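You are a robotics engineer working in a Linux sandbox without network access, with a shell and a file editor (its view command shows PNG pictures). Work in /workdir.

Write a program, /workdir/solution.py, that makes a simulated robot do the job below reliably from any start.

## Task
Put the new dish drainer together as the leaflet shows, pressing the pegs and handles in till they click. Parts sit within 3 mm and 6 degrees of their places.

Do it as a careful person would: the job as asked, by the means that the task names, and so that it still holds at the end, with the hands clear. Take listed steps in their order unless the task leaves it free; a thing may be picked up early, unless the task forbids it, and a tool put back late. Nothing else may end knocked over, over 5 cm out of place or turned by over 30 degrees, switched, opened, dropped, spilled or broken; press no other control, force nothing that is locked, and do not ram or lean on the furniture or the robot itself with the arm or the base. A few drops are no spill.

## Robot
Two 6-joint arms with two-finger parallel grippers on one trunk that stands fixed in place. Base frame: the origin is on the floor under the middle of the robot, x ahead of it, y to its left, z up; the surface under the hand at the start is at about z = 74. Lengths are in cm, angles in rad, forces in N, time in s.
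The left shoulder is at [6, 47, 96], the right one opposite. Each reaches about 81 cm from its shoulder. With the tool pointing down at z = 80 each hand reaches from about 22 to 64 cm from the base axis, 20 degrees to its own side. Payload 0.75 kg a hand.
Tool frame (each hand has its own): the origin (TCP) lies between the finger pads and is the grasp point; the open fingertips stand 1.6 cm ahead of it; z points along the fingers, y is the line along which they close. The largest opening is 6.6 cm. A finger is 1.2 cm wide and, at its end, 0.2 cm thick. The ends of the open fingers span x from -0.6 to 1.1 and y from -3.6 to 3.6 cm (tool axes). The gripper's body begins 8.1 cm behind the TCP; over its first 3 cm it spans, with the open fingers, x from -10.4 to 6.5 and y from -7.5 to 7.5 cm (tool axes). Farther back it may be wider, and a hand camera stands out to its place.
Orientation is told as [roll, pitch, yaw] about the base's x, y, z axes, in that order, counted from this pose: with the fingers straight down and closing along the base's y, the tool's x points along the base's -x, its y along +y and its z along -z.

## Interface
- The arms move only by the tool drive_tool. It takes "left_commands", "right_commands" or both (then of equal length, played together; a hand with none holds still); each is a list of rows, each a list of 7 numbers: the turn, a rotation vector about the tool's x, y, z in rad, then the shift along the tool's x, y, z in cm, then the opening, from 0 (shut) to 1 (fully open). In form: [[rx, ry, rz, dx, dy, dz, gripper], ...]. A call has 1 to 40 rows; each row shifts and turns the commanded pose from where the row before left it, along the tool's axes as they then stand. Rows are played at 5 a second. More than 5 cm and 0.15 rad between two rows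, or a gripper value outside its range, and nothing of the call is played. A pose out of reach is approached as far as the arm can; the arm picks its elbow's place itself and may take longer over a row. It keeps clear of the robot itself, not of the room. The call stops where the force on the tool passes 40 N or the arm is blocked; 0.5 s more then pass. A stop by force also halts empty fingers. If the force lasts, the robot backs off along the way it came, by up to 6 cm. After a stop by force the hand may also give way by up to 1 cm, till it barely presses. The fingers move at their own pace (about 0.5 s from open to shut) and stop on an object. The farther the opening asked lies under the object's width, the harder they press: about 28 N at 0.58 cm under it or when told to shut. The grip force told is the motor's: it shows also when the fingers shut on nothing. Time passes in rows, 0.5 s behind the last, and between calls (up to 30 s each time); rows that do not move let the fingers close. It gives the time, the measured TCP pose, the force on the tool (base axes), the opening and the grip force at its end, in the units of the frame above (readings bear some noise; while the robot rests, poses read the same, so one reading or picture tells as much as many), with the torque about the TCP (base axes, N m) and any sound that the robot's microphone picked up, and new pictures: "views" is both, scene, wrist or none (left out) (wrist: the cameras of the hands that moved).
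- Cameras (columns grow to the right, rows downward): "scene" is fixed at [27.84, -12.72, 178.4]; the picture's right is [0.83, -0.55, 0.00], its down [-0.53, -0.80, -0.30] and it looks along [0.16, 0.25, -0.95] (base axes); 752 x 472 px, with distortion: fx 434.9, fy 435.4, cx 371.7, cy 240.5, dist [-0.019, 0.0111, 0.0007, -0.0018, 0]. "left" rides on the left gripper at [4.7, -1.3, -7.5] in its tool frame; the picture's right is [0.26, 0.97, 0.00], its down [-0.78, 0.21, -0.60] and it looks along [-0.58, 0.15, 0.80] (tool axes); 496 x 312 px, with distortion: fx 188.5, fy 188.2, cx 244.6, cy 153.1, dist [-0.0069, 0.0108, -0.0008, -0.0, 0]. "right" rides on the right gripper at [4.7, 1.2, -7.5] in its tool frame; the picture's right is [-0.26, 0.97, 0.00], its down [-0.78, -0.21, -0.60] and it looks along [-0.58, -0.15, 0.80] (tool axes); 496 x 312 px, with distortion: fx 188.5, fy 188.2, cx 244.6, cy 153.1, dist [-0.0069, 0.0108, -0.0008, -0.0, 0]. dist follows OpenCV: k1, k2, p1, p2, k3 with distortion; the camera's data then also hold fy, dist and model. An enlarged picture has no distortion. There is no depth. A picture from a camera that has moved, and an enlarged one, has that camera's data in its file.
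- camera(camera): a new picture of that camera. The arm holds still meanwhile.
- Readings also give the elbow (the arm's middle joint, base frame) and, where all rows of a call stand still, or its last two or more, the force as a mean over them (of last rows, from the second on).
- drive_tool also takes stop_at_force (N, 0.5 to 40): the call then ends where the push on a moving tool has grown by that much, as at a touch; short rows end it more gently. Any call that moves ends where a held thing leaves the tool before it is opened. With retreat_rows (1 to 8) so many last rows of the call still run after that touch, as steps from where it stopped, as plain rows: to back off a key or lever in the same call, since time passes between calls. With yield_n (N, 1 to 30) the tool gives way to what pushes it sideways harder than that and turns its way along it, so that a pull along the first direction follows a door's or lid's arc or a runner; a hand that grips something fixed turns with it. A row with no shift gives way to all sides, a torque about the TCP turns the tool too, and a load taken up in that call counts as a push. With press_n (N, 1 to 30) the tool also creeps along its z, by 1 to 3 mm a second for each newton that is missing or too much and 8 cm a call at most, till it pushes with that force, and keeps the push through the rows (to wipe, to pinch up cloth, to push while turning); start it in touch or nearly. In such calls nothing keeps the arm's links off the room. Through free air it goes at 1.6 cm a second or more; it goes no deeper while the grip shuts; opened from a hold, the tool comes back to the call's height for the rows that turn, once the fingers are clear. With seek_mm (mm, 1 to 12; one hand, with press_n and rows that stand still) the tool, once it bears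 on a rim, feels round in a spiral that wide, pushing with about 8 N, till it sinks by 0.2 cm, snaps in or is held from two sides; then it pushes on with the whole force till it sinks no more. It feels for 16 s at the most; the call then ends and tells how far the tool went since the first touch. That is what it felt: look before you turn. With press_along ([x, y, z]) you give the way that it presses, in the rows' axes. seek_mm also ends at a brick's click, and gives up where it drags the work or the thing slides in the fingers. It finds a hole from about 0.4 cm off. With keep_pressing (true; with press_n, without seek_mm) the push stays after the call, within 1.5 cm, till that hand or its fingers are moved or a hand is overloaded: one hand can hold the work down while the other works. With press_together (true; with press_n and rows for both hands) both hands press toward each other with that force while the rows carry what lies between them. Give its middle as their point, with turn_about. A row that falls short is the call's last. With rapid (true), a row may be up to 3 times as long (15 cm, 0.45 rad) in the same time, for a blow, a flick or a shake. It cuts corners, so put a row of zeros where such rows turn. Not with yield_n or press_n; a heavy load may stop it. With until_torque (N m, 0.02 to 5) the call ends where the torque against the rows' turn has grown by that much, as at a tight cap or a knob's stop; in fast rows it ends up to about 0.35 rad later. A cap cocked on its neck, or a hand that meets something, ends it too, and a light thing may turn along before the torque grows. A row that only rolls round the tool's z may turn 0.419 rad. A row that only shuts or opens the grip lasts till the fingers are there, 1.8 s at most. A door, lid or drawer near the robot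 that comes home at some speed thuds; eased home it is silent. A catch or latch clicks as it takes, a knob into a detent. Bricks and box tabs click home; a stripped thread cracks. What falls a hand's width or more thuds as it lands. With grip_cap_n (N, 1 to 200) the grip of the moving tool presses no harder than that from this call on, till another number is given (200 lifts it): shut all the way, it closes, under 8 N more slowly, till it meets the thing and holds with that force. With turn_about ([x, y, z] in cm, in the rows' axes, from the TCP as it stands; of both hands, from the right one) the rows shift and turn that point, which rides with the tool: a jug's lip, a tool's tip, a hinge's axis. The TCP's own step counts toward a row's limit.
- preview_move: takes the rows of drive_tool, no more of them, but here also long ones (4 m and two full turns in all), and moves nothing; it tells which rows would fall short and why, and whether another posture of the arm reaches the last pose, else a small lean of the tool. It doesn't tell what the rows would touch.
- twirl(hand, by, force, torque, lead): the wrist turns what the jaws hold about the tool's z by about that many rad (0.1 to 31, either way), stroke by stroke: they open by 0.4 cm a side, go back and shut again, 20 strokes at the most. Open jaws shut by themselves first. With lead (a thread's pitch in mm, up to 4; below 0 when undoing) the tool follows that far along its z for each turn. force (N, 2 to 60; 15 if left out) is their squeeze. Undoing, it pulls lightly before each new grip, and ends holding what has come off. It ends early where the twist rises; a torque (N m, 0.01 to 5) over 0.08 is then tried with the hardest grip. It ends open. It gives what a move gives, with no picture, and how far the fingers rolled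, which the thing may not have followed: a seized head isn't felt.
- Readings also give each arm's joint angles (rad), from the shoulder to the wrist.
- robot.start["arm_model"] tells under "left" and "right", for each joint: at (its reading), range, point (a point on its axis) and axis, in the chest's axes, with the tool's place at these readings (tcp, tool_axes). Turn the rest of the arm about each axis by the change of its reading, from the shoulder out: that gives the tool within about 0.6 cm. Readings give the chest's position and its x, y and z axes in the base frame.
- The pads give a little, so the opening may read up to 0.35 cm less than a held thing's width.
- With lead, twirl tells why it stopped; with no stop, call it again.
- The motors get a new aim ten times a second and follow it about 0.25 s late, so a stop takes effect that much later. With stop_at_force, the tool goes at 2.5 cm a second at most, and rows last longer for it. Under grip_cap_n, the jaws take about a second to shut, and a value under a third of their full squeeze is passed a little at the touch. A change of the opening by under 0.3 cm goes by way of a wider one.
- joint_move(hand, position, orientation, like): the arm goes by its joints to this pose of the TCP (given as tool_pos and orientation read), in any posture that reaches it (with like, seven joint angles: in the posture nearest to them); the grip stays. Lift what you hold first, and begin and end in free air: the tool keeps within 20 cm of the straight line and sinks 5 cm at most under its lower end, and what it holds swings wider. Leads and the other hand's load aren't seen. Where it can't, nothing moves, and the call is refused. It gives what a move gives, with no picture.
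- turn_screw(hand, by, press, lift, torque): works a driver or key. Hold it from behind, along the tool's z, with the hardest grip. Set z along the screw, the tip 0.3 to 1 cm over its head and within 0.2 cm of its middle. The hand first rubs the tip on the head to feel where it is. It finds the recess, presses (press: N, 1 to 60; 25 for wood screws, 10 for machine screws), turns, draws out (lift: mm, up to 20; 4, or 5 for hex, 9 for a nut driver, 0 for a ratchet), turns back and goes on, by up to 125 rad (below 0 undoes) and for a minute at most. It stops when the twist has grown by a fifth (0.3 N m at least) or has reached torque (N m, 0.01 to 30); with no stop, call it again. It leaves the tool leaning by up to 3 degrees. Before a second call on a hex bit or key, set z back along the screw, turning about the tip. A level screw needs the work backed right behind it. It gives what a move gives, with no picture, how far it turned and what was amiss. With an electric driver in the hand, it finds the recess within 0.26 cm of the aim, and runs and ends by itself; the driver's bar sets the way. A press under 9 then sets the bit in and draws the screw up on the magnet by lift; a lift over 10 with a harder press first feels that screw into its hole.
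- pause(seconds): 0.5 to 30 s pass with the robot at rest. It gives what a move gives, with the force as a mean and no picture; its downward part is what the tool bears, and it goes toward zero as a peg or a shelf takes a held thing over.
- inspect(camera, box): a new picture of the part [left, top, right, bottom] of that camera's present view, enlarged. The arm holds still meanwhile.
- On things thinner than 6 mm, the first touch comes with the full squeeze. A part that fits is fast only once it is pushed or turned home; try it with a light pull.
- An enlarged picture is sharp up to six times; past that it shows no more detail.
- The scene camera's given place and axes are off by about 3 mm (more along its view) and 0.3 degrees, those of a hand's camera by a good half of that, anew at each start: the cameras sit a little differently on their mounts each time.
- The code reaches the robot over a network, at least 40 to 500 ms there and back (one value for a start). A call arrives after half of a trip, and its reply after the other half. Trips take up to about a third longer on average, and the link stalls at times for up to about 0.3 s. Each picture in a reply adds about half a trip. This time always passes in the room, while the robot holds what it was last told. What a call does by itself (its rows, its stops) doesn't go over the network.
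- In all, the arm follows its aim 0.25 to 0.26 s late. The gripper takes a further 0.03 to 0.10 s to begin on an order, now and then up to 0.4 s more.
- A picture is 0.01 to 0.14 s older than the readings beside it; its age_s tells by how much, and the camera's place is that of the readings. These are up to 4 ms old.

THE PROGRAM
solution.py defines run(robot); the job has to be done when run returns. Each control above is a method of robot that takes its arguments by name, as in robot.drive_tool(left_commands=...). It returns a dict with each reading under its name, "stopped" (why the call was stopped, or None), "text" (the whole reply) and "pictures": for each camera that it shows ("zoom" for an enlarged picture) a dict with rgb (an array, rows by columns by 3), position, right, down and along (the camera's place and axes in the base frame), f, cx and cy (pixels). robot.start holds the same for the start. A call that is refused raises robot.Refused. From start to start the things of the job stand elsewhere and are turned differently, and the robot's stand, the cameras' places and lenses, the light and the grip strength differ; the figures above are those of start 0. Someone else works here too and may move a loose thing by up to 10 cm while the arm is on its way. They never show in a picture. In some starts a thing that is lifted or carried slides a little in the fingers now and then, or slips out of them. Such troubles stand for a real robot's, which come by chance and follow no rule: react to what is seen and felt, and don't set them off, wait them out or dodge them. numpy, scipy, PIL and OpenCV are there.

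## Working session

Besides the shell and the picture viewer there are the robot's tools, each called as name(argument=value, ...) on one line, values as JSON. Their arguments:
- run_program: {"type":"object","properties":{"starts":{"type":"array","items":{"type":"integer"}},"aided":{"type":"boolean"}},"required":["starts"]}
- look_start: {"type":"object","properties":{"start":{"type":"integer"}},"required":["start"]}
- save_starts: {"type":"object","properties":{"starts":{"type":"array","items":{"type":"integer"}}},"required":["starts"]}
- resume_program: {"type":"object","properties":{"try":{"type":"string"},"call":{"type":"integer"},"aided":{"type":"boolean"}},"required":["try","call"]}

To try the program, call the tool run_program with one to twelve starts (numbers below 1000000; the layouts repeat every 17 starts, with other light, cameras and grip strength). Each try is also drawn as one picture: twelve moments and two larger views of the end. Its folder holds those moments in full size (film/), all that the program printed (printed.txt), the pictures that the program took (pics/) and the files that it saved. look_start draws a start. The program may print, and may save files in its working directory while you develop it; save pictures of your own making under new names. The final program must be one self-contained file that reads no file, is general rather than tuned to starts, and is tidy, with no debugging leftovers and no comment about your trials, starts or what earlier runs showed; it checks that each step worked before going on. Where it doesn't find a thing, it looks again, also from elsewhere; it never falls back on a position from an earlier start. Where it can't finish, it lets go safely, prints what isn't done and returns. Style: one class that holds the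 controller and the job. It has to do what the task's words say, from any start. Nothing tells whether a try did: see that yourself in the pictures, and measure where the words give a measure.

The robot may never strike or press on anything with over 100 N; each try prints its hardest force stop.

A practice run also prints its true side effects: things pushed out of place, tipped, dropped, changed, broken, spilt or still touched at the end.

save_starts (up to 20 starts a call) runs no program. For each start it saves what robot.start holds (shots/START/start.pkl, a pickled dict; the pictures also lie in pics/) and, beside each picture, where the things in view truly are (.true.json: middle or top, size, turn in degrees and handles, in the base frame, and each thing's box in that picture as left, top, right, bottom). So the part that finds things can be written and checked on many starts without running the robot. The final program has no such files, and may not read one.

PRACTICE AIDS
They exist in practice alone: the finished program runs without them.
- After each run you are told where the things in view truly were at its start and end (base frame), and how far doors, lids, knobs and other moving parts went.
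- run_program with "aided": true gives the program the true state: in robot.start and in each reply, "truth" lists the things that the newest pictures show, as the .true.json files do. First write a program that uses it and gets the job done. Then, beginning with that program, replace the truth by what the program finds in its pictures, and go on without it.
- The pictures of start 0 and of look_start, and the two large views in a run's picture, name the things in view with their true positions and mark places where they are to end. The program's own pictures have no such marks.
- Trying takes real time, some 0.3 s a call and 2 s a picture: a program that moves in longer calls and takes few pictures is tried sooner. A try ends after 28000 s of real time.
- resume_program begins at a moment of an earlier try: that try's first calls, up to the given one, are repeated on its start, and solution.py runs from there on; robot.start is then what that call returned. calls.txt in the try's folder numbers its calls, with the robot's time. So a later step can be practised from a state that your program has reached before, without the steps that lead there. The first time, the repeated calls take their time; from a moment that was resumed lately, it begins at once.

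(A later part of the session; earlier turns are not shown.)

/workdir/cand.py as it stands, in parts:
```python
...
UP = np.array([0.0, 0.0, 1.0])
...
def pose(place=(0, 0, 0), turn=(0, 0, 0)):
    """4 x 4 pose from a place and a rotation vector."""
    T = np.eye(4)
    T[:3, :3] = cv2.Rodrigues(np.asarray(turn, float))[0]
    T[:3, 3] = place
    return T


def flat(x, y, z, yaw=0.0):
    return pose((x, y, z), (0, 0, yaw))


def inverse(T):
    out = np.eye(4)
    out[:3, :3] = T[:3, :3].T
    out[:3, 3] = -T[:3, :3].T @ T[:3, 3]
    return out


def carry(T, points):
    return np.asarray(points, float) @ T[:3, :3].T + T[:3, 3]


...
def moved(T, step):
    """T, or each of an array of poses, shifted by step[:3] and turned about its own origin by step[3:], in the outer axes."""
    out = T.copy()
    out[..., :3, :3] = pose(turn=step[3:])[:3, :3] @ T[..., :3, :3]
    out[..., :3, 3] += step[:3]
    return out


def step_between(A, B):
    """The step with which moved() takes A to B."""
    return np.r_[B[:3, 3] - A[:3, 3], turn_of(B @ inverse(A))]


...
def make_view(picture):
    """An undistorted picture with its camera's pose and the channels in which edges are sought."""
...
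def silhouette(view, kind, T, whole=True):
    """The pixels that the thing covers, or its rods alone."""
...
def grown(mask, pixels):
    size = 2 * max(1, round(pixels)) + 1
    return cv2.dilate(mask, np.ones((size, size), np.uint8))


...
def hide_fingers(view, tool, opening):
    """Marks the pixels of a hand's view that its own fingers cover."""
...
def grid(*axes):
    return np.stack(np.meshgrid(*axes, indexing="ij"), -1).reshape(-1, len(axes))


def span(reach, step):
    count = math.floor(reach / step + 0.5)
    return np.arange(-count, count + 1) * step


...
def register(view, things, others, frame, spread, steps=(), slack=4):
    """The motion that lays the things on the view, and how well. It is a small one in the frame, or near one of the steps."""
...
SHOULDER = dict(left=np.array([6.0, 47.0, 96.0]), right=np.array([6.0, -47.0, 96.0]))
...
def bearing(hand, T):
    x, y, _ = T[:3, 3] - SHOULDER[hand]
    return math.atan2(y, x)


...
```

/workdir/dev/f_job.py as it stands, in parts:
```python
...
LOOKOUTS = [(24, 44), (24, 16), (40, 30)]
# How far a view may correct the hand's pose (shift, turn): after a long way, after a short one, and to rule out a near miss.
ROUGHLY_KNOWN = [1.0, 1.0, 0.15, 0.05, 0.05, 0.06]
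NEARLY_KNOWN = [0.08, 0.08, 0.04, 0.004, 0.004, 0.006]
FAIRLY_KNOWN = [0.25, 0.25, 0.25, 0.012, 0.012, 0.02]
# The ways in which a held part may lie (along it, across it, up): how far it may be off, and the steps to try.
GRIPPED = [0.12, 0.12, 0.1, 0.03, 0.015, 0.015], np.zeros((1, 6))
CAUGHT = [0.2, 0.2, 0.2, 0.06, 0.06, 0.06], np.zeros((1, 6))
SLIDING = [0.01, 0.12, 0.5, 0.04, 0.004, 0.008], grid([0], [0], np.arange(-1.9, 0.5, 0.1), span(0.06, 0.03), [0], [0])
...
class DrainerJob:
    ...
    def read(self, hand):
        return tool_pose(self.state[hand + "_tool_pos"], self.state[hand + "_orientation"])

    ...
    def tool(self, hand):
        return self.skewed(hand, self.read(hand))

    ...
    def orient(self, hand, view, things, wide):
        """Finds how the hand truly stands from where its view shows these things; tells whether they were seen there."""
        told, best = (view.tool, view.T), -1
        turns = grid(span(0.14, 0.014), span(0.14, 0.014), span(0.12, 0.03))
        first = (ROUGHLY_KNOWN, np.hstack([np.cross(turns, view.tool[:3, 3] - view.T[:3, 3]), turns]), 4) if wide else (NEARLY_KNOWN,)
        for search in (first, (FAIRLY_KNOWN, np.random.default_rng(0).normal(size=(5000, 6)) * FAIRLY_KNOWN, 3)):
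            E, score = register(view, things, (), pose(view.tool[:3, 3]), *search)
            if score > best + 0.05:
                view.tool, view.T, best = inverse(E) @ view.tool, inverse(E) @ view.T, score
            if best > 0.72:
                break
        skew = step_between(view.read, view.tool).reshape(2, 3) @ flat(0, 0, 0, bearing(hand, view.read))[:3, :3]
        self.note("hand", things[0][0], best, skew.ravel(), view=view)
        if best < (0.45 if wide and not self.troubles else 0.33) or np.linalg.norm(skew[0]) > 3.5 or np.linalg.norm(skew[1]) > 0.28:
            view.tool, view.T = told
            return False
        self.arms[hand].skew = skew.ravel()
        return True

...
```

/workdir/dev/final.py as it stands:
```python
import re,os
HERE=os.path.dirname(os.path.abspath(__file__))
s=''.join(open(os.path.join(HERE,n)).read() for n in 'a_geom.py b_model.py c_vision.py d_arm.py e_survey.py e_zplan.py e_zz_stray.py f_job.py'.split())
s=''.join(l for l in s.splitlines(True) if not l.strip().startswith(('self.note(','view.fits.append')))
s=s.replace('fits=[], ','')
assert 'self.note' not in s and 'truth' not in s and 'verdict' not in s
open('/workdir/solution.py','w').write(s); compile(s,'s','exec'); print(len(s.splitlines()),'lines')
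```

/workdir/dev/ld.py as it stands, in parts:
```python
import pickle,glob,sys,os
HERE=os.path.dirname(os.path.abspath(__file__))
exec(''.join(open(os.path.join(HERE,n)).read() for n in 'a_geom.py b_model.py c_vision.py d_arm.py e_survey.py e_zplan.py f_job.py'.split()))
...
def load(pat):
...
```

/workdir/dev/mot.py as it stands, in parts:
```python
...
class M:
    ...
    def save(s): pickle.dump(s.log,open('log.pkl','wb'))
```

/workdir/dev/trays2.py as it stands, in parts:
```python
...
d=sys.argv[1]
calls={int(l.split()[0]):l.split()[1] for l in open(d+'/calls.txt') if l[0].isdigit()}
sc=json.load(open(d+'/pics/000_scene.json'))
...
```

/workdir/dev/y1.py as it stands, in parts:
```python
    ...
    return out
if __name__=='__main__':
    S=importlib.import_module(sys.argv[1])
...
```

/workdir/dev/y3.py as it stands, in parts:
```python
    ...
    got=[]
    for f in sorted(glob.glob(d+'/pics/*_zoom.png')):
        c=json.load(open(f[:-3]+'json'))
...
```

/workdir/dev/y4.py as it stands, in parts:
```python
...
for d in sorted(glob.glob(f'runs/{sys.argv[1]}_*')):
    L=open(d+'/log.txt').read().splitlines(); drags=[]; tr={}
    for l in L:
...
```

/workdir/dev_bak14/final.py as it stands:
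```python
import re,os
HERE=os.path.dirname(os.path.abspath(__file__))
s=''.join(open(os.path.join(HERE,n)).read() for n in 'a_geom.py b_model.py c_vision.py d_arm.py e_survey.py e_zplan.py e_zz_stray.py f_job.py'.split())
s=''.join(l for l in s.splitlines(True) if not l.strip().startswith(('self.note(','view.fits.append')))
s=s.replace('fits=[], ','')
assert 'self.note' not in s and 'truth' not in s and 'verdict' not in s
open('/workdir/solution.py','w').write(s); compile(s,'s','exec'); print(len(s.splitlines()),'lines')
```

```bash
cd /workdir; cat > dev/z1.py <<'E'
import os,sys,json,re,glob,time
exec(open('/workdir/dev/ld.py').read().replace("HERE=os.path.dirname(os.path.abspath(__file__))","HERE='/workdir/dev'"))
def pic(f):
    j=json.load(open(f[:-4]+'.json')); j['rgb']=cv2.imread(f)[:,:,::-1]; return j
cases=[]
for d in sorted(glob.glob('runs/04[47]_start*')):
    calls=[int(l.split()[0]) for l in open(d+'/calls.txt') if 'inspect' in l]
    if any('camera' in l for l in open(d+'/calls.txt').read().splitlines()[:-3]): continue
    Z=sorted(glob.glob(d+'/pics/*_zoom.png')); file=dict(zip(calls,Z))
    hand=None; skew={h:np.zeros(6) for h in SHOULDER}; cups=[]; E={}; first=False
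    for l in open(d+'/log.txt'):
        w=l.split(); nums=lambda s:[float(x) for x in re.findall(r'-?\d+\.?\d*',s)]
        if len(w)<2: continue
        if w[1]=='mount': E[w[2]]=nums(l[l.index('['):])
        if w[1]=='FIT': hand='left' if ') left' in l else 'right'; first=True
        if w[1]=='ASIDE': hand=w[2]; first=True
        if w[1]=='PLAN' and w[3].startswith('('): hand=w[3][1:]
        if w[1:3]==['survey','cup']: v=nums(l[l.index('['):]); cups.append(flat(*v[:3],math.radians(v[3])))
        if w[1]=='hand':
            s=np.array(nums(l[l.index('['):l.index(']')])); s[3:]=np.radians(s[3:])
            if first and w[2]=='cup': cases.append((d,int(w[0].split('/')[1]),file[int(w[0].split('/')[1])],hand,skew[hand].copy(),cups[-2:],E[hand],float(w[3]),s))
            first=False
            if float(w[3])>0.45: skew[hand]=s
def setup(c):
    d,n,f,hand,sk,cups,E,sc,s=c
    v=make_view(pic(f)); st=make_view(pic(d+f'/pics/000_{hand}.png'))
    sg=1 if hand=='right' else -1
    M=np.eye(4); M[:3,:3]=Rotation.from_matrix(np.column_stack([[-.26*sg,.97,0],[-.78,-.21*sg,-.6],[-.58,-.15*sg,.8]])).as_matrix(); M[:3,3]=4.7,1.25*sg,-7.5
    v.read=v.T@inverse(M); turn=flat(0,0,0,bearing(hand,v.read))[:3,:3]
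    v.tool=moved(v.read,(sk.reshape(2,3)@turn.T).ravel()); v.T=v.tool@inverse(pose(E))@M
    hide_fingers(v,v.tool,6.6)
    P=min(cups,key=lambda T:math.dist(T[:2,3],v.tool[:2,3]))
    return v,[('cup',P,0.8)],turn
if __name__=='__main__':
  for c in cases:
    v,things,turn=setup(c); out=[]
    turns = grid(span(0.14, 0.014), span(0.14, 0.014), span(0.12, 0.03))
    first=(ROUGHLY_KNOWN, np.hstack([np.cross(turns, v.tool[:3, 3] - v.T[:3, 3]), turns]), 4); best=-1
    for k in range(3):
        if k==0: search=first
        elif k==1: search=(FAIRLY_KNOWN, np.random.default_rng(0).normal(size=(5000, 6)) * FAIRLY_KNOWN, 3)
        else:
            st=np.random.default_rng(0).normal(size=(20000,6))*[.5,.5,.6,.04,.04,.04]
            top=carry(things[0][1],(0,0,7)); st[:,:3]+=np.cross(st[:,3:],v.tool[:3,3]-top)
            search=([1,1,1,.05,.05,.06],st,4)
        t=time.time(); E,score=register(v,things,(),pose(v.tool[:3,3]),*search)
        if score>best+0.05: v.tool,v.T,best=inverse(E)@v.tool,inverse(E)@v.T,score
        s=(step_between(v.read,v.tool).reshape(2,3)@turn).ravel(); s[3:]=np.degrees(s[3:])
        out.append('%.2f %s'%(score,s if k else ''))
    print(c[0][5:],c[1],'log %.2f'%c[7],'prior z %.2f'%c[4][2],*out,'%.1fs'%(time.time()-t))
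E
timeout 500 python dev/z1.py
```

```text
044_start131 240 log 0.77 prior z -0.05 0.77  0.78 [ 0.11  0.28  0.1   0.83 -0.92  1.16] 0.78 [ 0.11  0.28  0.1   0.83 -0.92  1.16] 0.1s
044_start131 264 log 0.85 prior z -0.01 0.85  0.85 [ 0.31  0.23  0.19 -0.42  0.13  0.59] 0.85 [ 0.31  0.23  0.19 -0.42  0.13  0.59] 0.1s
044_start132 229 log 0.77 prior z 0.10 0.77  0.77 [-0.54  0.07  0.28  0.46 -0.53  0.63] 0.77 [-0.54  0.07  0.28  0.46 -0.53  0.63] 0.1s
044_start132 257 log 0.87 prior z 0.21 0.87  0.87 [-0.76  0.16  0.2   0.24 -0.24 -0.69] 0.87 [-0.76  0.16  0.2   0.24 -0.24 -0.69] 0.1s
044_start134 200 log 0.78 prior z 0.03 0.78  0.78 [-0.66  0.09  0.12  2.07 -0.81 -0.8 ] 0.78 [-0.66  0.09  0.12  2.07 -0.81 -0.8 ] 0.1s
044_start134 226 log 0.19 prior z 0.07 0.09  0.19 [ 0.48 -0.45  0.1   1.56 -0.02  3.17] 0.23 [ 0.48 -0.45  0.1   1.56 -0.02  3.17] 0.1s
044_start134 231 log 0.83 prior z 0.07 0.83  0.83 [-0.67  0.29  0.2   2.36 -1.02  0.65] 0.83 [-0.67  0.29  0.2   2.36 -1.02  0.65] 0.2s
044_start135 211 log 0.81 prior z 0.00 0.81  0.81 [ 0.58 -0.82  0.1   1.89 -0.28 -2.89] 0.81 [ 0.58 -0.82  0.1   1.89 -0.28 -2.89] 0.1s
044_start135 265 log 0.81 prior z 0.03 0.81  0.81 [-0.03 -0.63  0.1   1.6  -0.35 -2.23] 0.81 [-0.03 -0.63  0.1   1.6  -0.35 -2.23] 0.1s
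044_start136 9 log 0.74 prior z 0.00 0.73  0.75 [-0.03  0.2   0.35 -0.98  2.94  2.55] 0.77 [-0.03  0.2   0.35 -0.98  2.94  2.55] 0.1s
044_start136 28 log 0.82 prior z 0.38 0.82  0.82 [-0.55  0.25  0.35 -1.43 -1.55  2.8 ] 0.82 [-0.55  0.25  0.35 -1.43 -1.55  2.8 ] 0.1s
044_start136 255 log 0.82 prior z 0.22 0.82  0.82 [-0.06  0.82  0.23 -1.06 -1.62  3.88] 0.82 [-0.06  0.82  0.23 -1.06 -1.62  3.88] 0.1s
044_start136 282 log 0.74 prior z 0.23 0.74  0.77 [ 0.34  1.01  0.19 -0.76 -1.43  3.02] 0.77 [ 0.34  1.01  0.19 -0.76 -1.43  3.02] 0.1s
044_start137 205 log 0.82 prior z 0.00 0.82  0.82 [ 0.38 -0.13  0.14  2.81 -0.55 -4.45] 0.82 [ 0.38 -0.13  0.14  2.81 -0.55 -4.45] 0.1s
044_start137 232 log 0.21 prior z 0.16 0.21  0.21 [ 0.72  0.78  0.16  4.82  0.76 -4.73] 0.21 [ 0.72  0.78  0.16  4.82  0.76 -4.73] 0.1s
044_start137 237 log 0.86 prior z 0.16 0.86  0.86 [ 0.27 -0.21  0.06  2.78 -0.38 -4.5 ] 0.86 [ 0.27 -0.21  0.06  2.78 -0.38 -4.5 ] 0.1s
044_start138 9 log 0.85 prior z 0.00 0.85  0.85 [-0.26  0.23  0.12  0.36  1.32  0.77] 0.85 [-0.26  0.23  0.12  0.36  1.32  0.77] 0.2s
044_start138 246 log 0.77 prior z 0.00 0.77  0.77 [-0.24  0.04  0.05 -0.52  1.31 -0.12] 0.77 [-0.24  0.04  0.05 -0.52  1.31 -0.12] 0.1s
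044_start138 313 log 0.80 prior z -0.01 0.81  0.81 [-0.32  0.01  0.09  0.97  0.9   0.03] 0.81 [-0.32  0.01  0.09  0.97  0.9   0.03] 0.1s
044_start140 9 log 0.74 prior z 0.00 0.74  0.74 [ 0.11  0.32 -0.15 -0.76 -0.32  1.86] 0.74 [ 0.11  0.32 -0.15 -0.76 -0.32  1.86] 0.1s
044_start140 256 log 0.72 prior z -0.01 0.71  0.71 [-0.44  0.6   0.1   2.09 -5.25 -0.54] 0.70 [-0.44  0.6   0.1   2.09 -5.25 -0.54] 0.1s
044_start140 282 log 0.71 prior z -0.13 0.72  0.76 [-0.18  0.62  0.12  3.39 -2.79  0.81] 0.76 [-0.18  0.62  0.12  3.39 -2.79  0.81] 0.1s
044_start143 9 log 0.76 prior z 0.00 0.76  0.76 [ 0.03 -0.16  0.23 -3.92 -0.4   2.35] 0.76 [ 0.03 -0.16  0.23 -3.92 -0.4   2.35] 0.1s
044_start143 245 log 0.76 prior z -0.54 0.77  0.78 [-0.24 -0.53 -0.32 -1.85  0.43  2.84] 0.78 [-0.24 -0.53 -0.32 -1.85  0.43  2.84] 0.1s
044_start143 278 log 0.76 prior z -0.43 0.77  0.77 [-0.45 -0.24 -0.48 -2.44  0.43  2.4 ] 0.77 [-0.45 -0.24 -0.48 -2.44  0.43  2.4 ] 0.1s
044_start144 227 log 0.80 prior z 0.00 0.80  0.80 [-0.24 -0.95  0.02  0.48  0.58 -2.22] 0.80 [-0.24 -0.95  0.02  0.48  0.58 -2.22] 0.1s
044_start144 254 log 0.77 prior z -0.12 0.77  0.78 [-0.38 -0.66  0.16 -1.58 -0.09 -3.4 ] 0.76 [-0.38 -0.66  0.16 -1.58 -0.09 -3.4 ] 0.2s
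044_start146 9 log 0.81 prior z 0.00 0.81  0.85 [-0.8  -0.81  0.35  0.91  1.59  0.46] 0.85 [-0.8  -0.81  0.35  0.91  1.59  0.46] 0.2s
044_start146 227 log 0.90 prior z 0.03 0.90  0.90 [ 0.06 -0.5  -0.17  0.52  1.83 -0.23] 0.90 [ 0.06 -0.5  -0.17  0.52  1.83 -0.23] 0.1s
044_start146 254 log 0.77 prior z -0.07 0.77  0.77 [-0.07 -0.6  -0.    0.17  2.71  0.05] 0.76 [-0.07 -0.6  -0.    0.17  2.71  0.05] 0.1s
047_start160 9 log 0.74 prior z 0.00 0.74  0.75 [ 0.76  0.48  0.36 -3.8  -0.35  1.1 ] 0.75 [ 0.76  0.48  0.36 -3.8  -0.35  1.1 ] 0.2s
047_start160 229 log 0.46 prior z -0.60 0.61  0.62 [-0.4   0.15 -0.35 -1.49  0.22 -0.05] 0.62 [-0.4   0.15 -0.35 -1.49  0.22 -0.05] 0.1s
047_start160 316 log 0.85 prior z -0.37 0.85  0.85 [-0.29  0.02 -0.23 -2.47  0.66  2.66] 0.85 [-0.29  0.02 -0.23 -2.47  0.66  2.66] 0.1s
047_start162 9 log 0.73 prior z 0.00 0.73  0.73 [-0.37 -0.07 -0.02 -4.1   0.43  4.31] 0.73 [-0.37 -0.07 -0.02 -4.1   0.43  4.31] 0.2s
047_start162 226 log 0.41 prior z -0.35 0.41  0.41 [  0.41  -0.25  -0.17 -10.78  -0.64   3.63] 0.79 [ 0.37 -0.03  0.72 -5.7   0.9   3.93] 0.1s
047_start162 232 log 0.41 prior z -0.35 0.41  0.42 [  0.4   -0.26  -0.17 -10.69  -0.74   3.66] 0.79 [ 0.35 -0.04  0.71 -5.69  0.76  4.04] 0.1s
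047_start162 375 log 0.70 prior z -0.65 0.64  0.70 [-1.19 -0.1  -0.24 -4.1   1.31  5.99] 0.74 [-1.19 -0.1  -0.24 -4.1   1.31  5.99] 0.1s
```

```bash
cd /workdir; ls -la runs/*/dump.pkl 2>/dev/null | awk '{print $5,$9}' | tail -30; sed -n 60,106p dev/g_dev.py | grep -n -i dump; grep -l "dump.pkl" dev/x*.py; cat > dev/z2.py <<'E'
__name__='x'
exec(open('/workdir/dev/z1.py').read())
rng=np.random.default_rng(1); R=[]
turns = grid(span(0.14, 0.014), span(0.14, 0.014), span(0.12, 0.03))
S=np.random.default_rng(0).normal(size=(20000,6))*[.5,.5,.6,.04,.04,.04]
for c in [c for c in cases if c[7]>0.3]:
  for rep in range(3):
    c2=list(c); c2[4]=c[4]+rng.normal(size=6)*[.4,.4,.5,.02,.02,.02]
    if '160' in c[0] and c[1]==229 and rep==0: c2[4]=np.array([.68,.52,.34,*np.radians([-3.8,-.3,1.2])])
    v,things,turn=setup(c2); best=-1
    for search in [(ROUGHLY_KNOWN, np.hstack([np.cross(turns, v.tool[:3, 3] - v.T[:3, 3]), turns]), 4),(FAIRLY_KNOWN, np.random.default_rng(0).normal(size=(5000, 6)) * FAIRLY_KNOWN, 3)]:
        E,score=register(v,things,(),pose(v.tool[:3,3]),*search)
        if score>best+0.05: v.tool,v.T,best=inverse(E)@v.tool,inverse(E)@v.T,score
    r=[best]+[register(v,things,(),pose(v.tool[:3,3]-d*UP),[.5,.5,.6,.04,.04,.04],S,4)[1] if best<.72 else best for d in (0,8)]
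    R.append(r)
    if best<.66: print(c[0][5:],c[1],rep,np.array(r))
print(len(R),(np.array(R)<.62).sum(0))
E
timeout 500 python dev/z2.py
```

```text
16661358 runs/027_start42/dump.pkl
20740768 runs/027_start48/dump.pkl
23211222 runs/027_start50/dump.pkl
0 runs/027_start52/dump.pkl
16318739 runs/027_start54/dump.pkl
0 runs/027_start56/dump.pkl
12186657 runs/030_start38/dump.pkl
17247013 runs/030_start41/dump.pkl
17509057 runs/030_start42/dump.pkl
17504841 runs/030_start43/dump.pkl
18499338 runs/030_start44/dump.pkl
5092469 runs/030_start45/dump.pkl
16038945 runs/030_start47/dump.pkl
17683990 runs/030_start48/dump.pkl
17125233 runs/030_start49/dump.pkl
19341242 runs/030_start51/dump.pkl
17184265 runs/030_start52/dump.pkl
17864254 runs/030_start56/dump.pkl
19608415 runs/031_start38/dump.pkl
12506399 runs/031_start57/dump.pkl
18098692 runs/031_start58/dump.pkl
16058027 runs/031_start59/dump.pkl
16612453 runs/031_start60/dump.pkl
17720139 runs/031_start61/dump.pkl
17130229 runs/031_start62/dump.pkl
17717547 runs/031_start63/dump.pkl
22891838 runs/031_start64/dump.pkl
17262279 runs/031_start65/dump.pkl
24104877 runs/031_start66/dump.pkl
16575476 runs/031_start67/dump.pkl
7:    if part is not None and c and b: dump('eval', kind=part.kind, place=place, read=self.read(part.hand), base=self.dishes['base'], tb=self._tb, t=t, est=self.offset(part, place), held=part.host in SHOULDER)
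24:def dump(ev, **k):
25:    if DUMP[0]: pickle.dump(dict(ev=ev, call=NCALL[0], **k), DUMP[0]); DUMP[0].flush()
29:    if DUMP[0] and camera != 'scene':
31:        dump('view', hand=camera, png=cv2.imencode('.webp', v.rgb.astype(np.uint8), [cv2.IMWRITE_WEBP_QUALITY, 101])[1], T=v.T.copy(), f=v.f, centre=v.centre, told=a.told_mount, mount=a.mount, skew=a.skew.copy(),
37:    dump('orient', things=things, wide=wide); return _orient(self, hand, view, things, wide)
41:    if a[0]: dump('note', tag=a[0], args=[x for x in a[1:] if isinstance(x, (str, float, int, np.ndarray))], reads={h: self.read(h) for h in SHOULDER})
46:    dump('grasp', hand=hand, kind=part.kind, P=self.place_of(part), G=G, host=part.host); return _grasp(self, hand, part, G)
dev/x7.py
dev/x8.py
044_start135 211 2 [0.46 0.83 0.53]
044_start136 9 2 [0.59 0.77 0.77]
044_start136 282 0 [0.57 0.63 0.63]
044_start136 282 1 [0.64 0.63 0.63]
044_start138 246 0 [0.43 0.72 0.65]
044_start138 246 1 [0.44 0.76 0.72]
044_start140 256 2 [0.38 0.72 0.73]
044_start143 9 2 [0.43 0.75 0.74]
044_start143 278 2 [0.53 0.77 0.76]
047_start160 9 0 [0.43 0.75 0.74]
047_start160 229 0 [0.57 0.64 0.64]
047_start160 229 1 [0.4  0.57 0.41]
047_start160 229 2 [0.63 0.65 0.65]
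047_start162 9 2 [0.65 0.73 0.73]
047_start162 226 0 [0.39 0.79 0.79]
047_start162 226 1 [0.36 0.79 0.79]
047_start162 226 2 [0.32 0.78 0.78]
047_start162 232 0 [0.3  0.79 0.79]
047_start162 232 2 [0.33 0.79 0.79]
047_start162 375 1 [0.55 0.74 0.74]
105 [17  1  2]
```

```bash
cd /workdir; sed -n 80,106p dev/g_dev.py | cut -c1-260; grep -l "'orient'" dev/*.py
```

```text
    return 'VERDICT ' + (str(bad) if bad else 'ok')
DrainerJob.verdict = _verdict

def dump(ev, **k):
    if DUMP[0]: pickle.dump(dict(ev=ev, call=NCALL[0], **k), DUMP[0]); DUMP[0].flush()
_look = DrainerJob.look
def look(self, camera, box=None):
    v = _look(self, camera, box)
    if DUMP[0] and camera != 'scene':
        a = self.arms[camera]; p = self.held(camera)
        dump('view', hand=camera, png=cv2.imencode('.webp', v.rgb.astype(np.uint8), [cv2.IMWRITE_WEBP_QUALITY, 101])[1], T=v.T.copy(), f=v.f, centre=v.centre, told=a.told_mount, mount=a.mount, skew=a.skew.copy(),
             opening=self.state[camera + '_opening'], part=p and dict(kind=p.kind, at=p.at, gripped=p.gripped, touched=p.touched), truth=TRUTH[0])
    return v
DrainerJob.look = look
_orient = DrainerJob.orient
def orient(self, hand, view, things, wide):
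    dump('orient', things=things, wide=wide); return _orient(self, hand, view, things, wide)
DrainerJob.orient = orient
_n0 = DrainerJob.note
def note(self, *a, **k):
    if a[0]: dump('note', tag=a[0], args=[x for x in a[1:] if isinstance(x, (str, float, int, np.ndarray))], reads={h: self.read(h) for h in SHOULDER})
    _n0(self, *a, **k)
DrainerJob.note = note
_grasp = DrainerJob.grasp
def grasp(self, hand, part, G):
    dump('grasp', hand=hand, kind=part.kind, P=self.place_of(part), G=G, host=part.host); return _grasp(self, hand, part, G)
DrainerJob.grasp = grasp
dev/e5.py
dev/g_dev.py
dev/r1.py
dev/v2.py
dev/v4.py
```

```bash
cd /workdir; cat > dev/z3.py <<'E'
import sys,time
exec(open('/workdir/dev/ld.py').read().replace("HERE=os.path.dirname(os.path.abspath(__file__))","HERE='/workdir/dev'"))
turns = grid(span(0.14, 0.014), span(0.14, 0.014), span(0.12, 0.03))
HARDLY=[.5,.5,.6,.04,.04,.04]
S=np.random.default_rng(0).normal(size=(20000,6))*HARDLY
n=ran=0; t0=time.time()
for f in sorted(glob.glob(sys.argv[1])):
    R=[]
    with open(f,'rb') as h:
        while True:
            try: R.append(pickle.load(h))
            except Exception: break
    for i,r in enumerate(R):
        if time.time()-t0>200: break
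        if r['ev']=='view': V=r
        if r['ev']=='orient' and r['wide']:
            notes=[x['args'] for x in R[i:] if x['ev']=='note' and x['tag']=='hand'][:3]
            if notes[0][1]>0.72: n+=1; continue
            T=V['T']; v=make_view(dict(rgb=cv2.imdecode(V['png'],1),right=T[:3,0],down=T[:3,1],along=T[:3,2],position=T[:3,3],f=V['f'],cx=V['centre'][0],cy=V['centre'][1]))
            hand=V['hand']; v.read=v.T@inverse(V['told']); turn=flat(0,0,0,bearing(hand,v.read))[:3,:3]
            v.tool=moved(v.read,(V['skew'].reshape(2,3)@turn.T).ravel()); v.T=v.tool@V['mount']
            if V['part']: v.hidden|=grown(silhouette(v,V['part']['kind'],v.tool@V['part']['at']),2)
            hide_fingers(v,v.tool,V['opening']); best=-1; things=r['things']; n+=1
            def sk(T):
                s=(step_between(v.read,T).reshape(2,3)@turn).ravel(); s[3:]=np.degrees(s[3:]); return s
            for search in [(ROUGHLY_KNOWN, np.hstack([np.cross(turns, v.tool[:3, 3] - v.T[:3, 3]), turns]), 4),(FAIRLY_KNOWN, np.random.default_rng(0).normal(size=(5000, 6)) * FAIRLY_KNOWN, 3)]:
                E,score=register(v,things,(),pose(v.tool[:3,3]),*search)
                if score>best+0.05: v.tool,v.T,best=inverse(E)@v.tool,inverse(E)@v.T,score
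            E,score=register(v,things,(),pose(v.tool[:3,3]),HARDLY,S,4); ran+=1
            if score>best+0.05:
                nx=notes[-1][2].copy(); nx[3:]=np.degrees(nx[3:])
                print(f[5:16],r['call'],things[0][0],'%.2f'%best,sk(v.tool),'-> %.2f'%score,sk(inverse(E)@v.tool),'later',notes[-1][0],'%.2f'%notes[-1][1],nx,flush=True)
print(n,ran)
E
(python dev/z3.py 'runs/030*/dump.pkl' > /tmp/o1 2>&1 & python dev/z3.py 'runs/031*/dump.pkl' > /tmp/o2 2>&1; wait); cat /tmp/o1 /tmp/o2
```

```text
030_start41 372 base 0.56 [ 1.67 -0.11 -0.52 -1.7  -0.64  1.96] -> 0.67 [ 1.25 -0.02  0.07 -2.41  0.27  1.17] later base 0.78 [ 1.06  0.49 -0.03 -3.5  -0.2   1.7 ]
030_start45 25 base 0.30 [ 0.6   1.39  0.17  2.26 -2.01 -4.95] -> 0.57 [ 0.47  1.26  0.18  2.47 -0.28 -6.34] later base 0.58 [ 0.05  1.12  0.18  2.58 -1.69 -6.41]
367 236
031_start57 259 cup 0.19 [-0.48  1.06 -0.39 -5.34  5.37  0.05] -> 0.28 [ 0.81  0.82  0.24 -6.23  2.76  0.2 ] later base 0.53 [-0.63  0.58 -0.2   1.13  2.34 -0.54]
031_start58 138 base 0.57 [0.29 0.04 0.08 5.4  0.85 3.74] -> 0.67 [ 0.23  0.07 -0.23  6.16  0.7   4.07] later base 0.63 [ 0.13 -0.02 -0.34  5.62  0.95  3.04]
031_start58 219 base 0.67 [-0.76  0.51  0.38 -4.61  0.55  1.16] -> 0.73 [-0.62  0.5  -0.27 -3.57  0.49  1.26] later base 0.61 [-0.7   0.85 -0.23 -4.34  0.39  0.66]
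383 231
```

```bash
cd /workdir; python - <<'E'
p='dev/f_job.py'; s=open(p).read()
def rep(a,b):
    global s
    assert s.count(a)==1,a; s=s.replace(a,b)
rep('after a short one, and to rule out a near miss.','after a short one, and to rule out a near miss and a far one.')
rep('''FAIRLY_KNOWN = [0.25, 0.25, 0.25, 0.012, 0.012, 0.02]
''','''FAIRLY_KNOWN = [0.25, 0.25, 0.25, 0.012, 0.012, 0.02]
HARDLY_KNOWN = [0.5, 0.5, 0.6, 0.04, 0.04, 0.04]
SCATTER = np.random.default_rng(0).normal(size=(20000, 6))
''')
rep('''(first, (FAIRLY_KNOWN, np.random.default_rng(0).normal(size=(5000, 6)) * FAIRLY_KNOWN, 3)):''',
'''[first, (FAIRLY_KNOWN, SCATTER[:5000] * FAIRLY_KNOWN, 3), (HARDLY_KNOWN, SCATTER * HARDLY_KNOWN, 4)][: 2 + wide]:''')
open(p,'w').write(s)
import glob
from PIL import Image
d='runs/044_start138'
calls=[int(l.split()[0]) for l in open(d+'/calls.txt') if 'inspect' in l]
F=dict(zip(calls,sorted(glob.glob(d+'/pics/*_zoom.png'))))
fs=[F[248],F[252],F[255],F[257],F[261],d+'/v067.jpg']; print(fs)
w,h=520,327
S=Image.new('RGB',(w*3,h*2))
for k,f in enumerate(fs): S.paste(Image.open(f).resize((w,h),Image.LANCZOS),(k%3*w,k//3*h))
S.save('/tmp/a.png')
E
awk '/FIT \(cup/{p=1} /RESULT/{if(p){print;exit}} p' runs/044_start138/log.txt | grep -E "held|over|RESULT|TEXT" | cut -c1-170
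```

```text
['runs/044_start138/pics/286_zoom.png', 'runs/044_start138/pics/290_zoom.png', 'runs/044_start138/pics/293_zoom.png', 'runs/044_start138/pics/296_zoom.png', 'runs/044_start138/pics/300_zoom.png', 'runs/044_start138/v067.jpg']
421/252 held 0.71 [0.05 -0.01 0.03 | -0.5 0.9 -0.2] 
428/255 held 0.34 [0.00 0.05 -1.67 | -3.7 0.0 -0.0] 
432/257 held 0.27 [-0.00 0.07 -0.13 | -0.2 0.0 0.1] 
438/261 held 0.24 [-0.00 0.09 0.22 | -1.4 -0.0 0.1] 
438/261 over 0 [-0.06 -0.04 1.72 | 0.1 0.0 -0.2] TRUE d [-0.44  0.08] z 1.4 yaw 1 tilt 11 base [39.7, 14.5] -102.0 
485/284 held 0.51 [0.00 0.04 -1.94 | 0.3 0.0 -0.1] 0.32 [0.00 0.14 0.00 | -1.2 -0.6 0.0] 
494/289 held 0.45 [-0.00 0.03 -0.42 | -0.2 0.0 -0.1] 0.43 [0.00 -0.09 -0.00 | 0.5 6.2 0.1] 
498/292 held 0.46 [-0.00 0.01 0.00 | -0.6 0.0 -0.1] 0.46 [0.00 0.01 0.01 | -0.6 0.2 -0.1] 
498/292 over 1 [0.20 -0.01 1.81 | -0.6 0.3 -0.3] TRUE d [0.07 0.08] z 1.9 yaw 1 tilt 7 base [39.7, 14.6] -102.0 
518/302 held 0.48 [0.00 -0.00 0.02 | 0.1 0.0 -0.1] 0.48 [0.00 0.00 0.00 | -0.0 -0.2 -0.1] 
523/305 held 0.46 [0.00 -0.07 0.20 | 0.8 0.0 -0.1] 0.47 [0.00 -0.01 0.01 | 0.1 -2.9 -0.1] 
523/305 RESULT cup 1 
```

View /tmp/a.png

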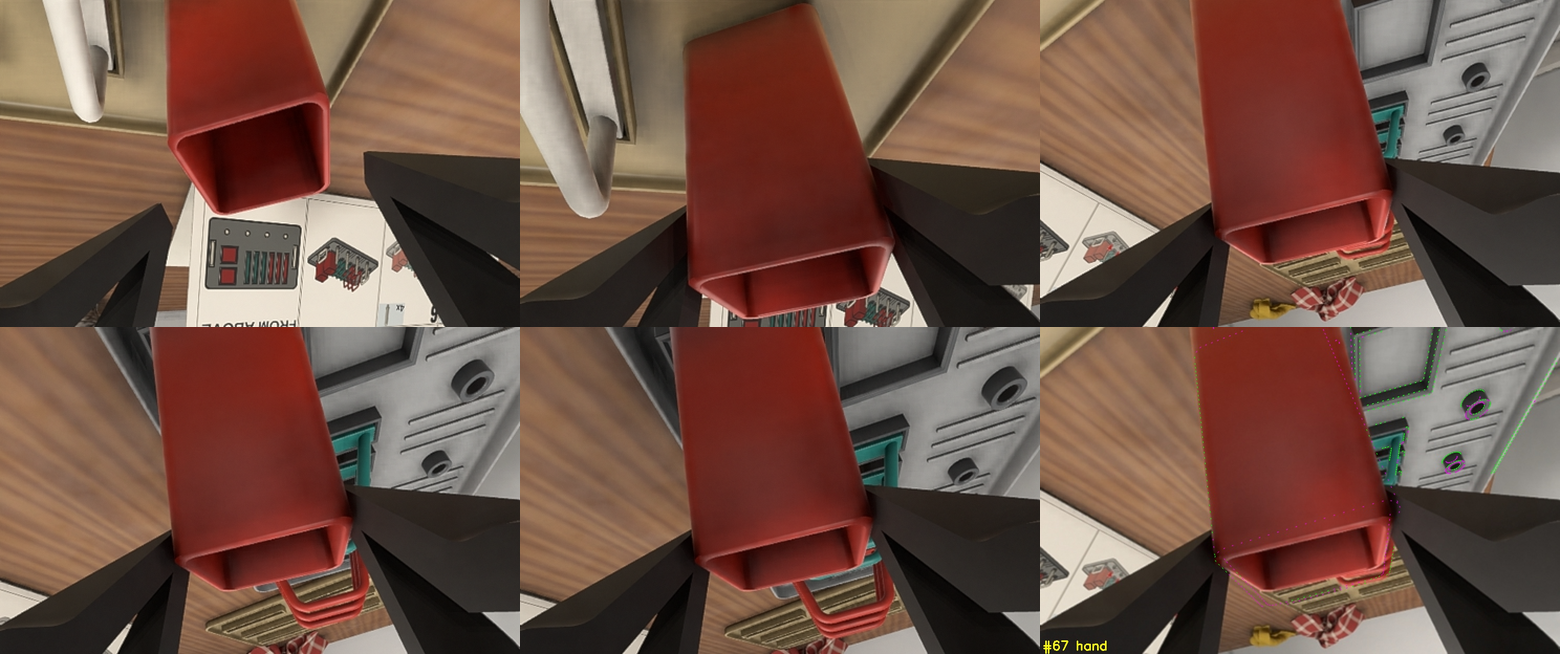

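```bash
cd /workdir; python dev/final.py; python dev/lint.py; cp solution.py clean_v5.py; diff clean_v4.py clean_v5.py; grep -n -i -E "open\(|imwrite|pickle|start [0-9]|trial|debug|TODO" solution.py; head -30 solution.py
```

```text
2195 lines
unused globals {'_'}
unused methods {'__init__'}
unread attrs set()
unknown attrs set()
dups []
1137c1137
< # How far a view may correct the hand's pose (shift, turn): after a long way, after a short one, and to rule out a near miss.
---
> # How far a view may correct the hand's pose (shift, turn): after a long way, after a short one, and to rule out a near miss and a far one.
1140a1141,1142
> HARDLY_KNOWN = [0.5, 0.5, 0.6, 0.04, 0.04, 0.04]
> SCATTER = np.random.default_rng(0).normal(size=(20000, 6))
1571c1573
<         for search in (first, (FAIRLY_KNOWN, np.random.default_rng(0).normal(size=(5000, 6)) * FAIRLY_KNOWN, 3)):
---
>         for search in [first, (FAIRLY_KNOWN, SCATTER[:5000] * FAIRLY_KNOWN, 3), (HARDLY_KNOWN, SCATTER * HARDLY_KNOWN, 4)][: 2 + wide]:
import itertools
import math
import re
from types import SimpleNamespace

import cv2
import numpy as np
from scipy.sparse import csr_matrix
from scipy.sparse.csgraph import dijkstra
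from scipy.spatial.transform import Rotation

# ---------------------------------------------------------------- rigid motions

UP = np.array([0.0, 0.0, 1.0])
TOOL_DOWN = np.diag([-1.0, 1.0, -1.0, 1.0])


def pose(place=(0, 0, 0), turn=(0, 0, 0)):
    """4 x 4 pose from a place and a rotation vector."""
    T = np.eye(4)
    T[:3, :3] = cv2.Rodrigues(np.asarray(turn, float))[0]
    T[:3, 3] = place
    return T


def flat(x, y, z, yaw=0.0):
    return pose((x, y, z), (0, 0, yaw))


def inverse(T):
```

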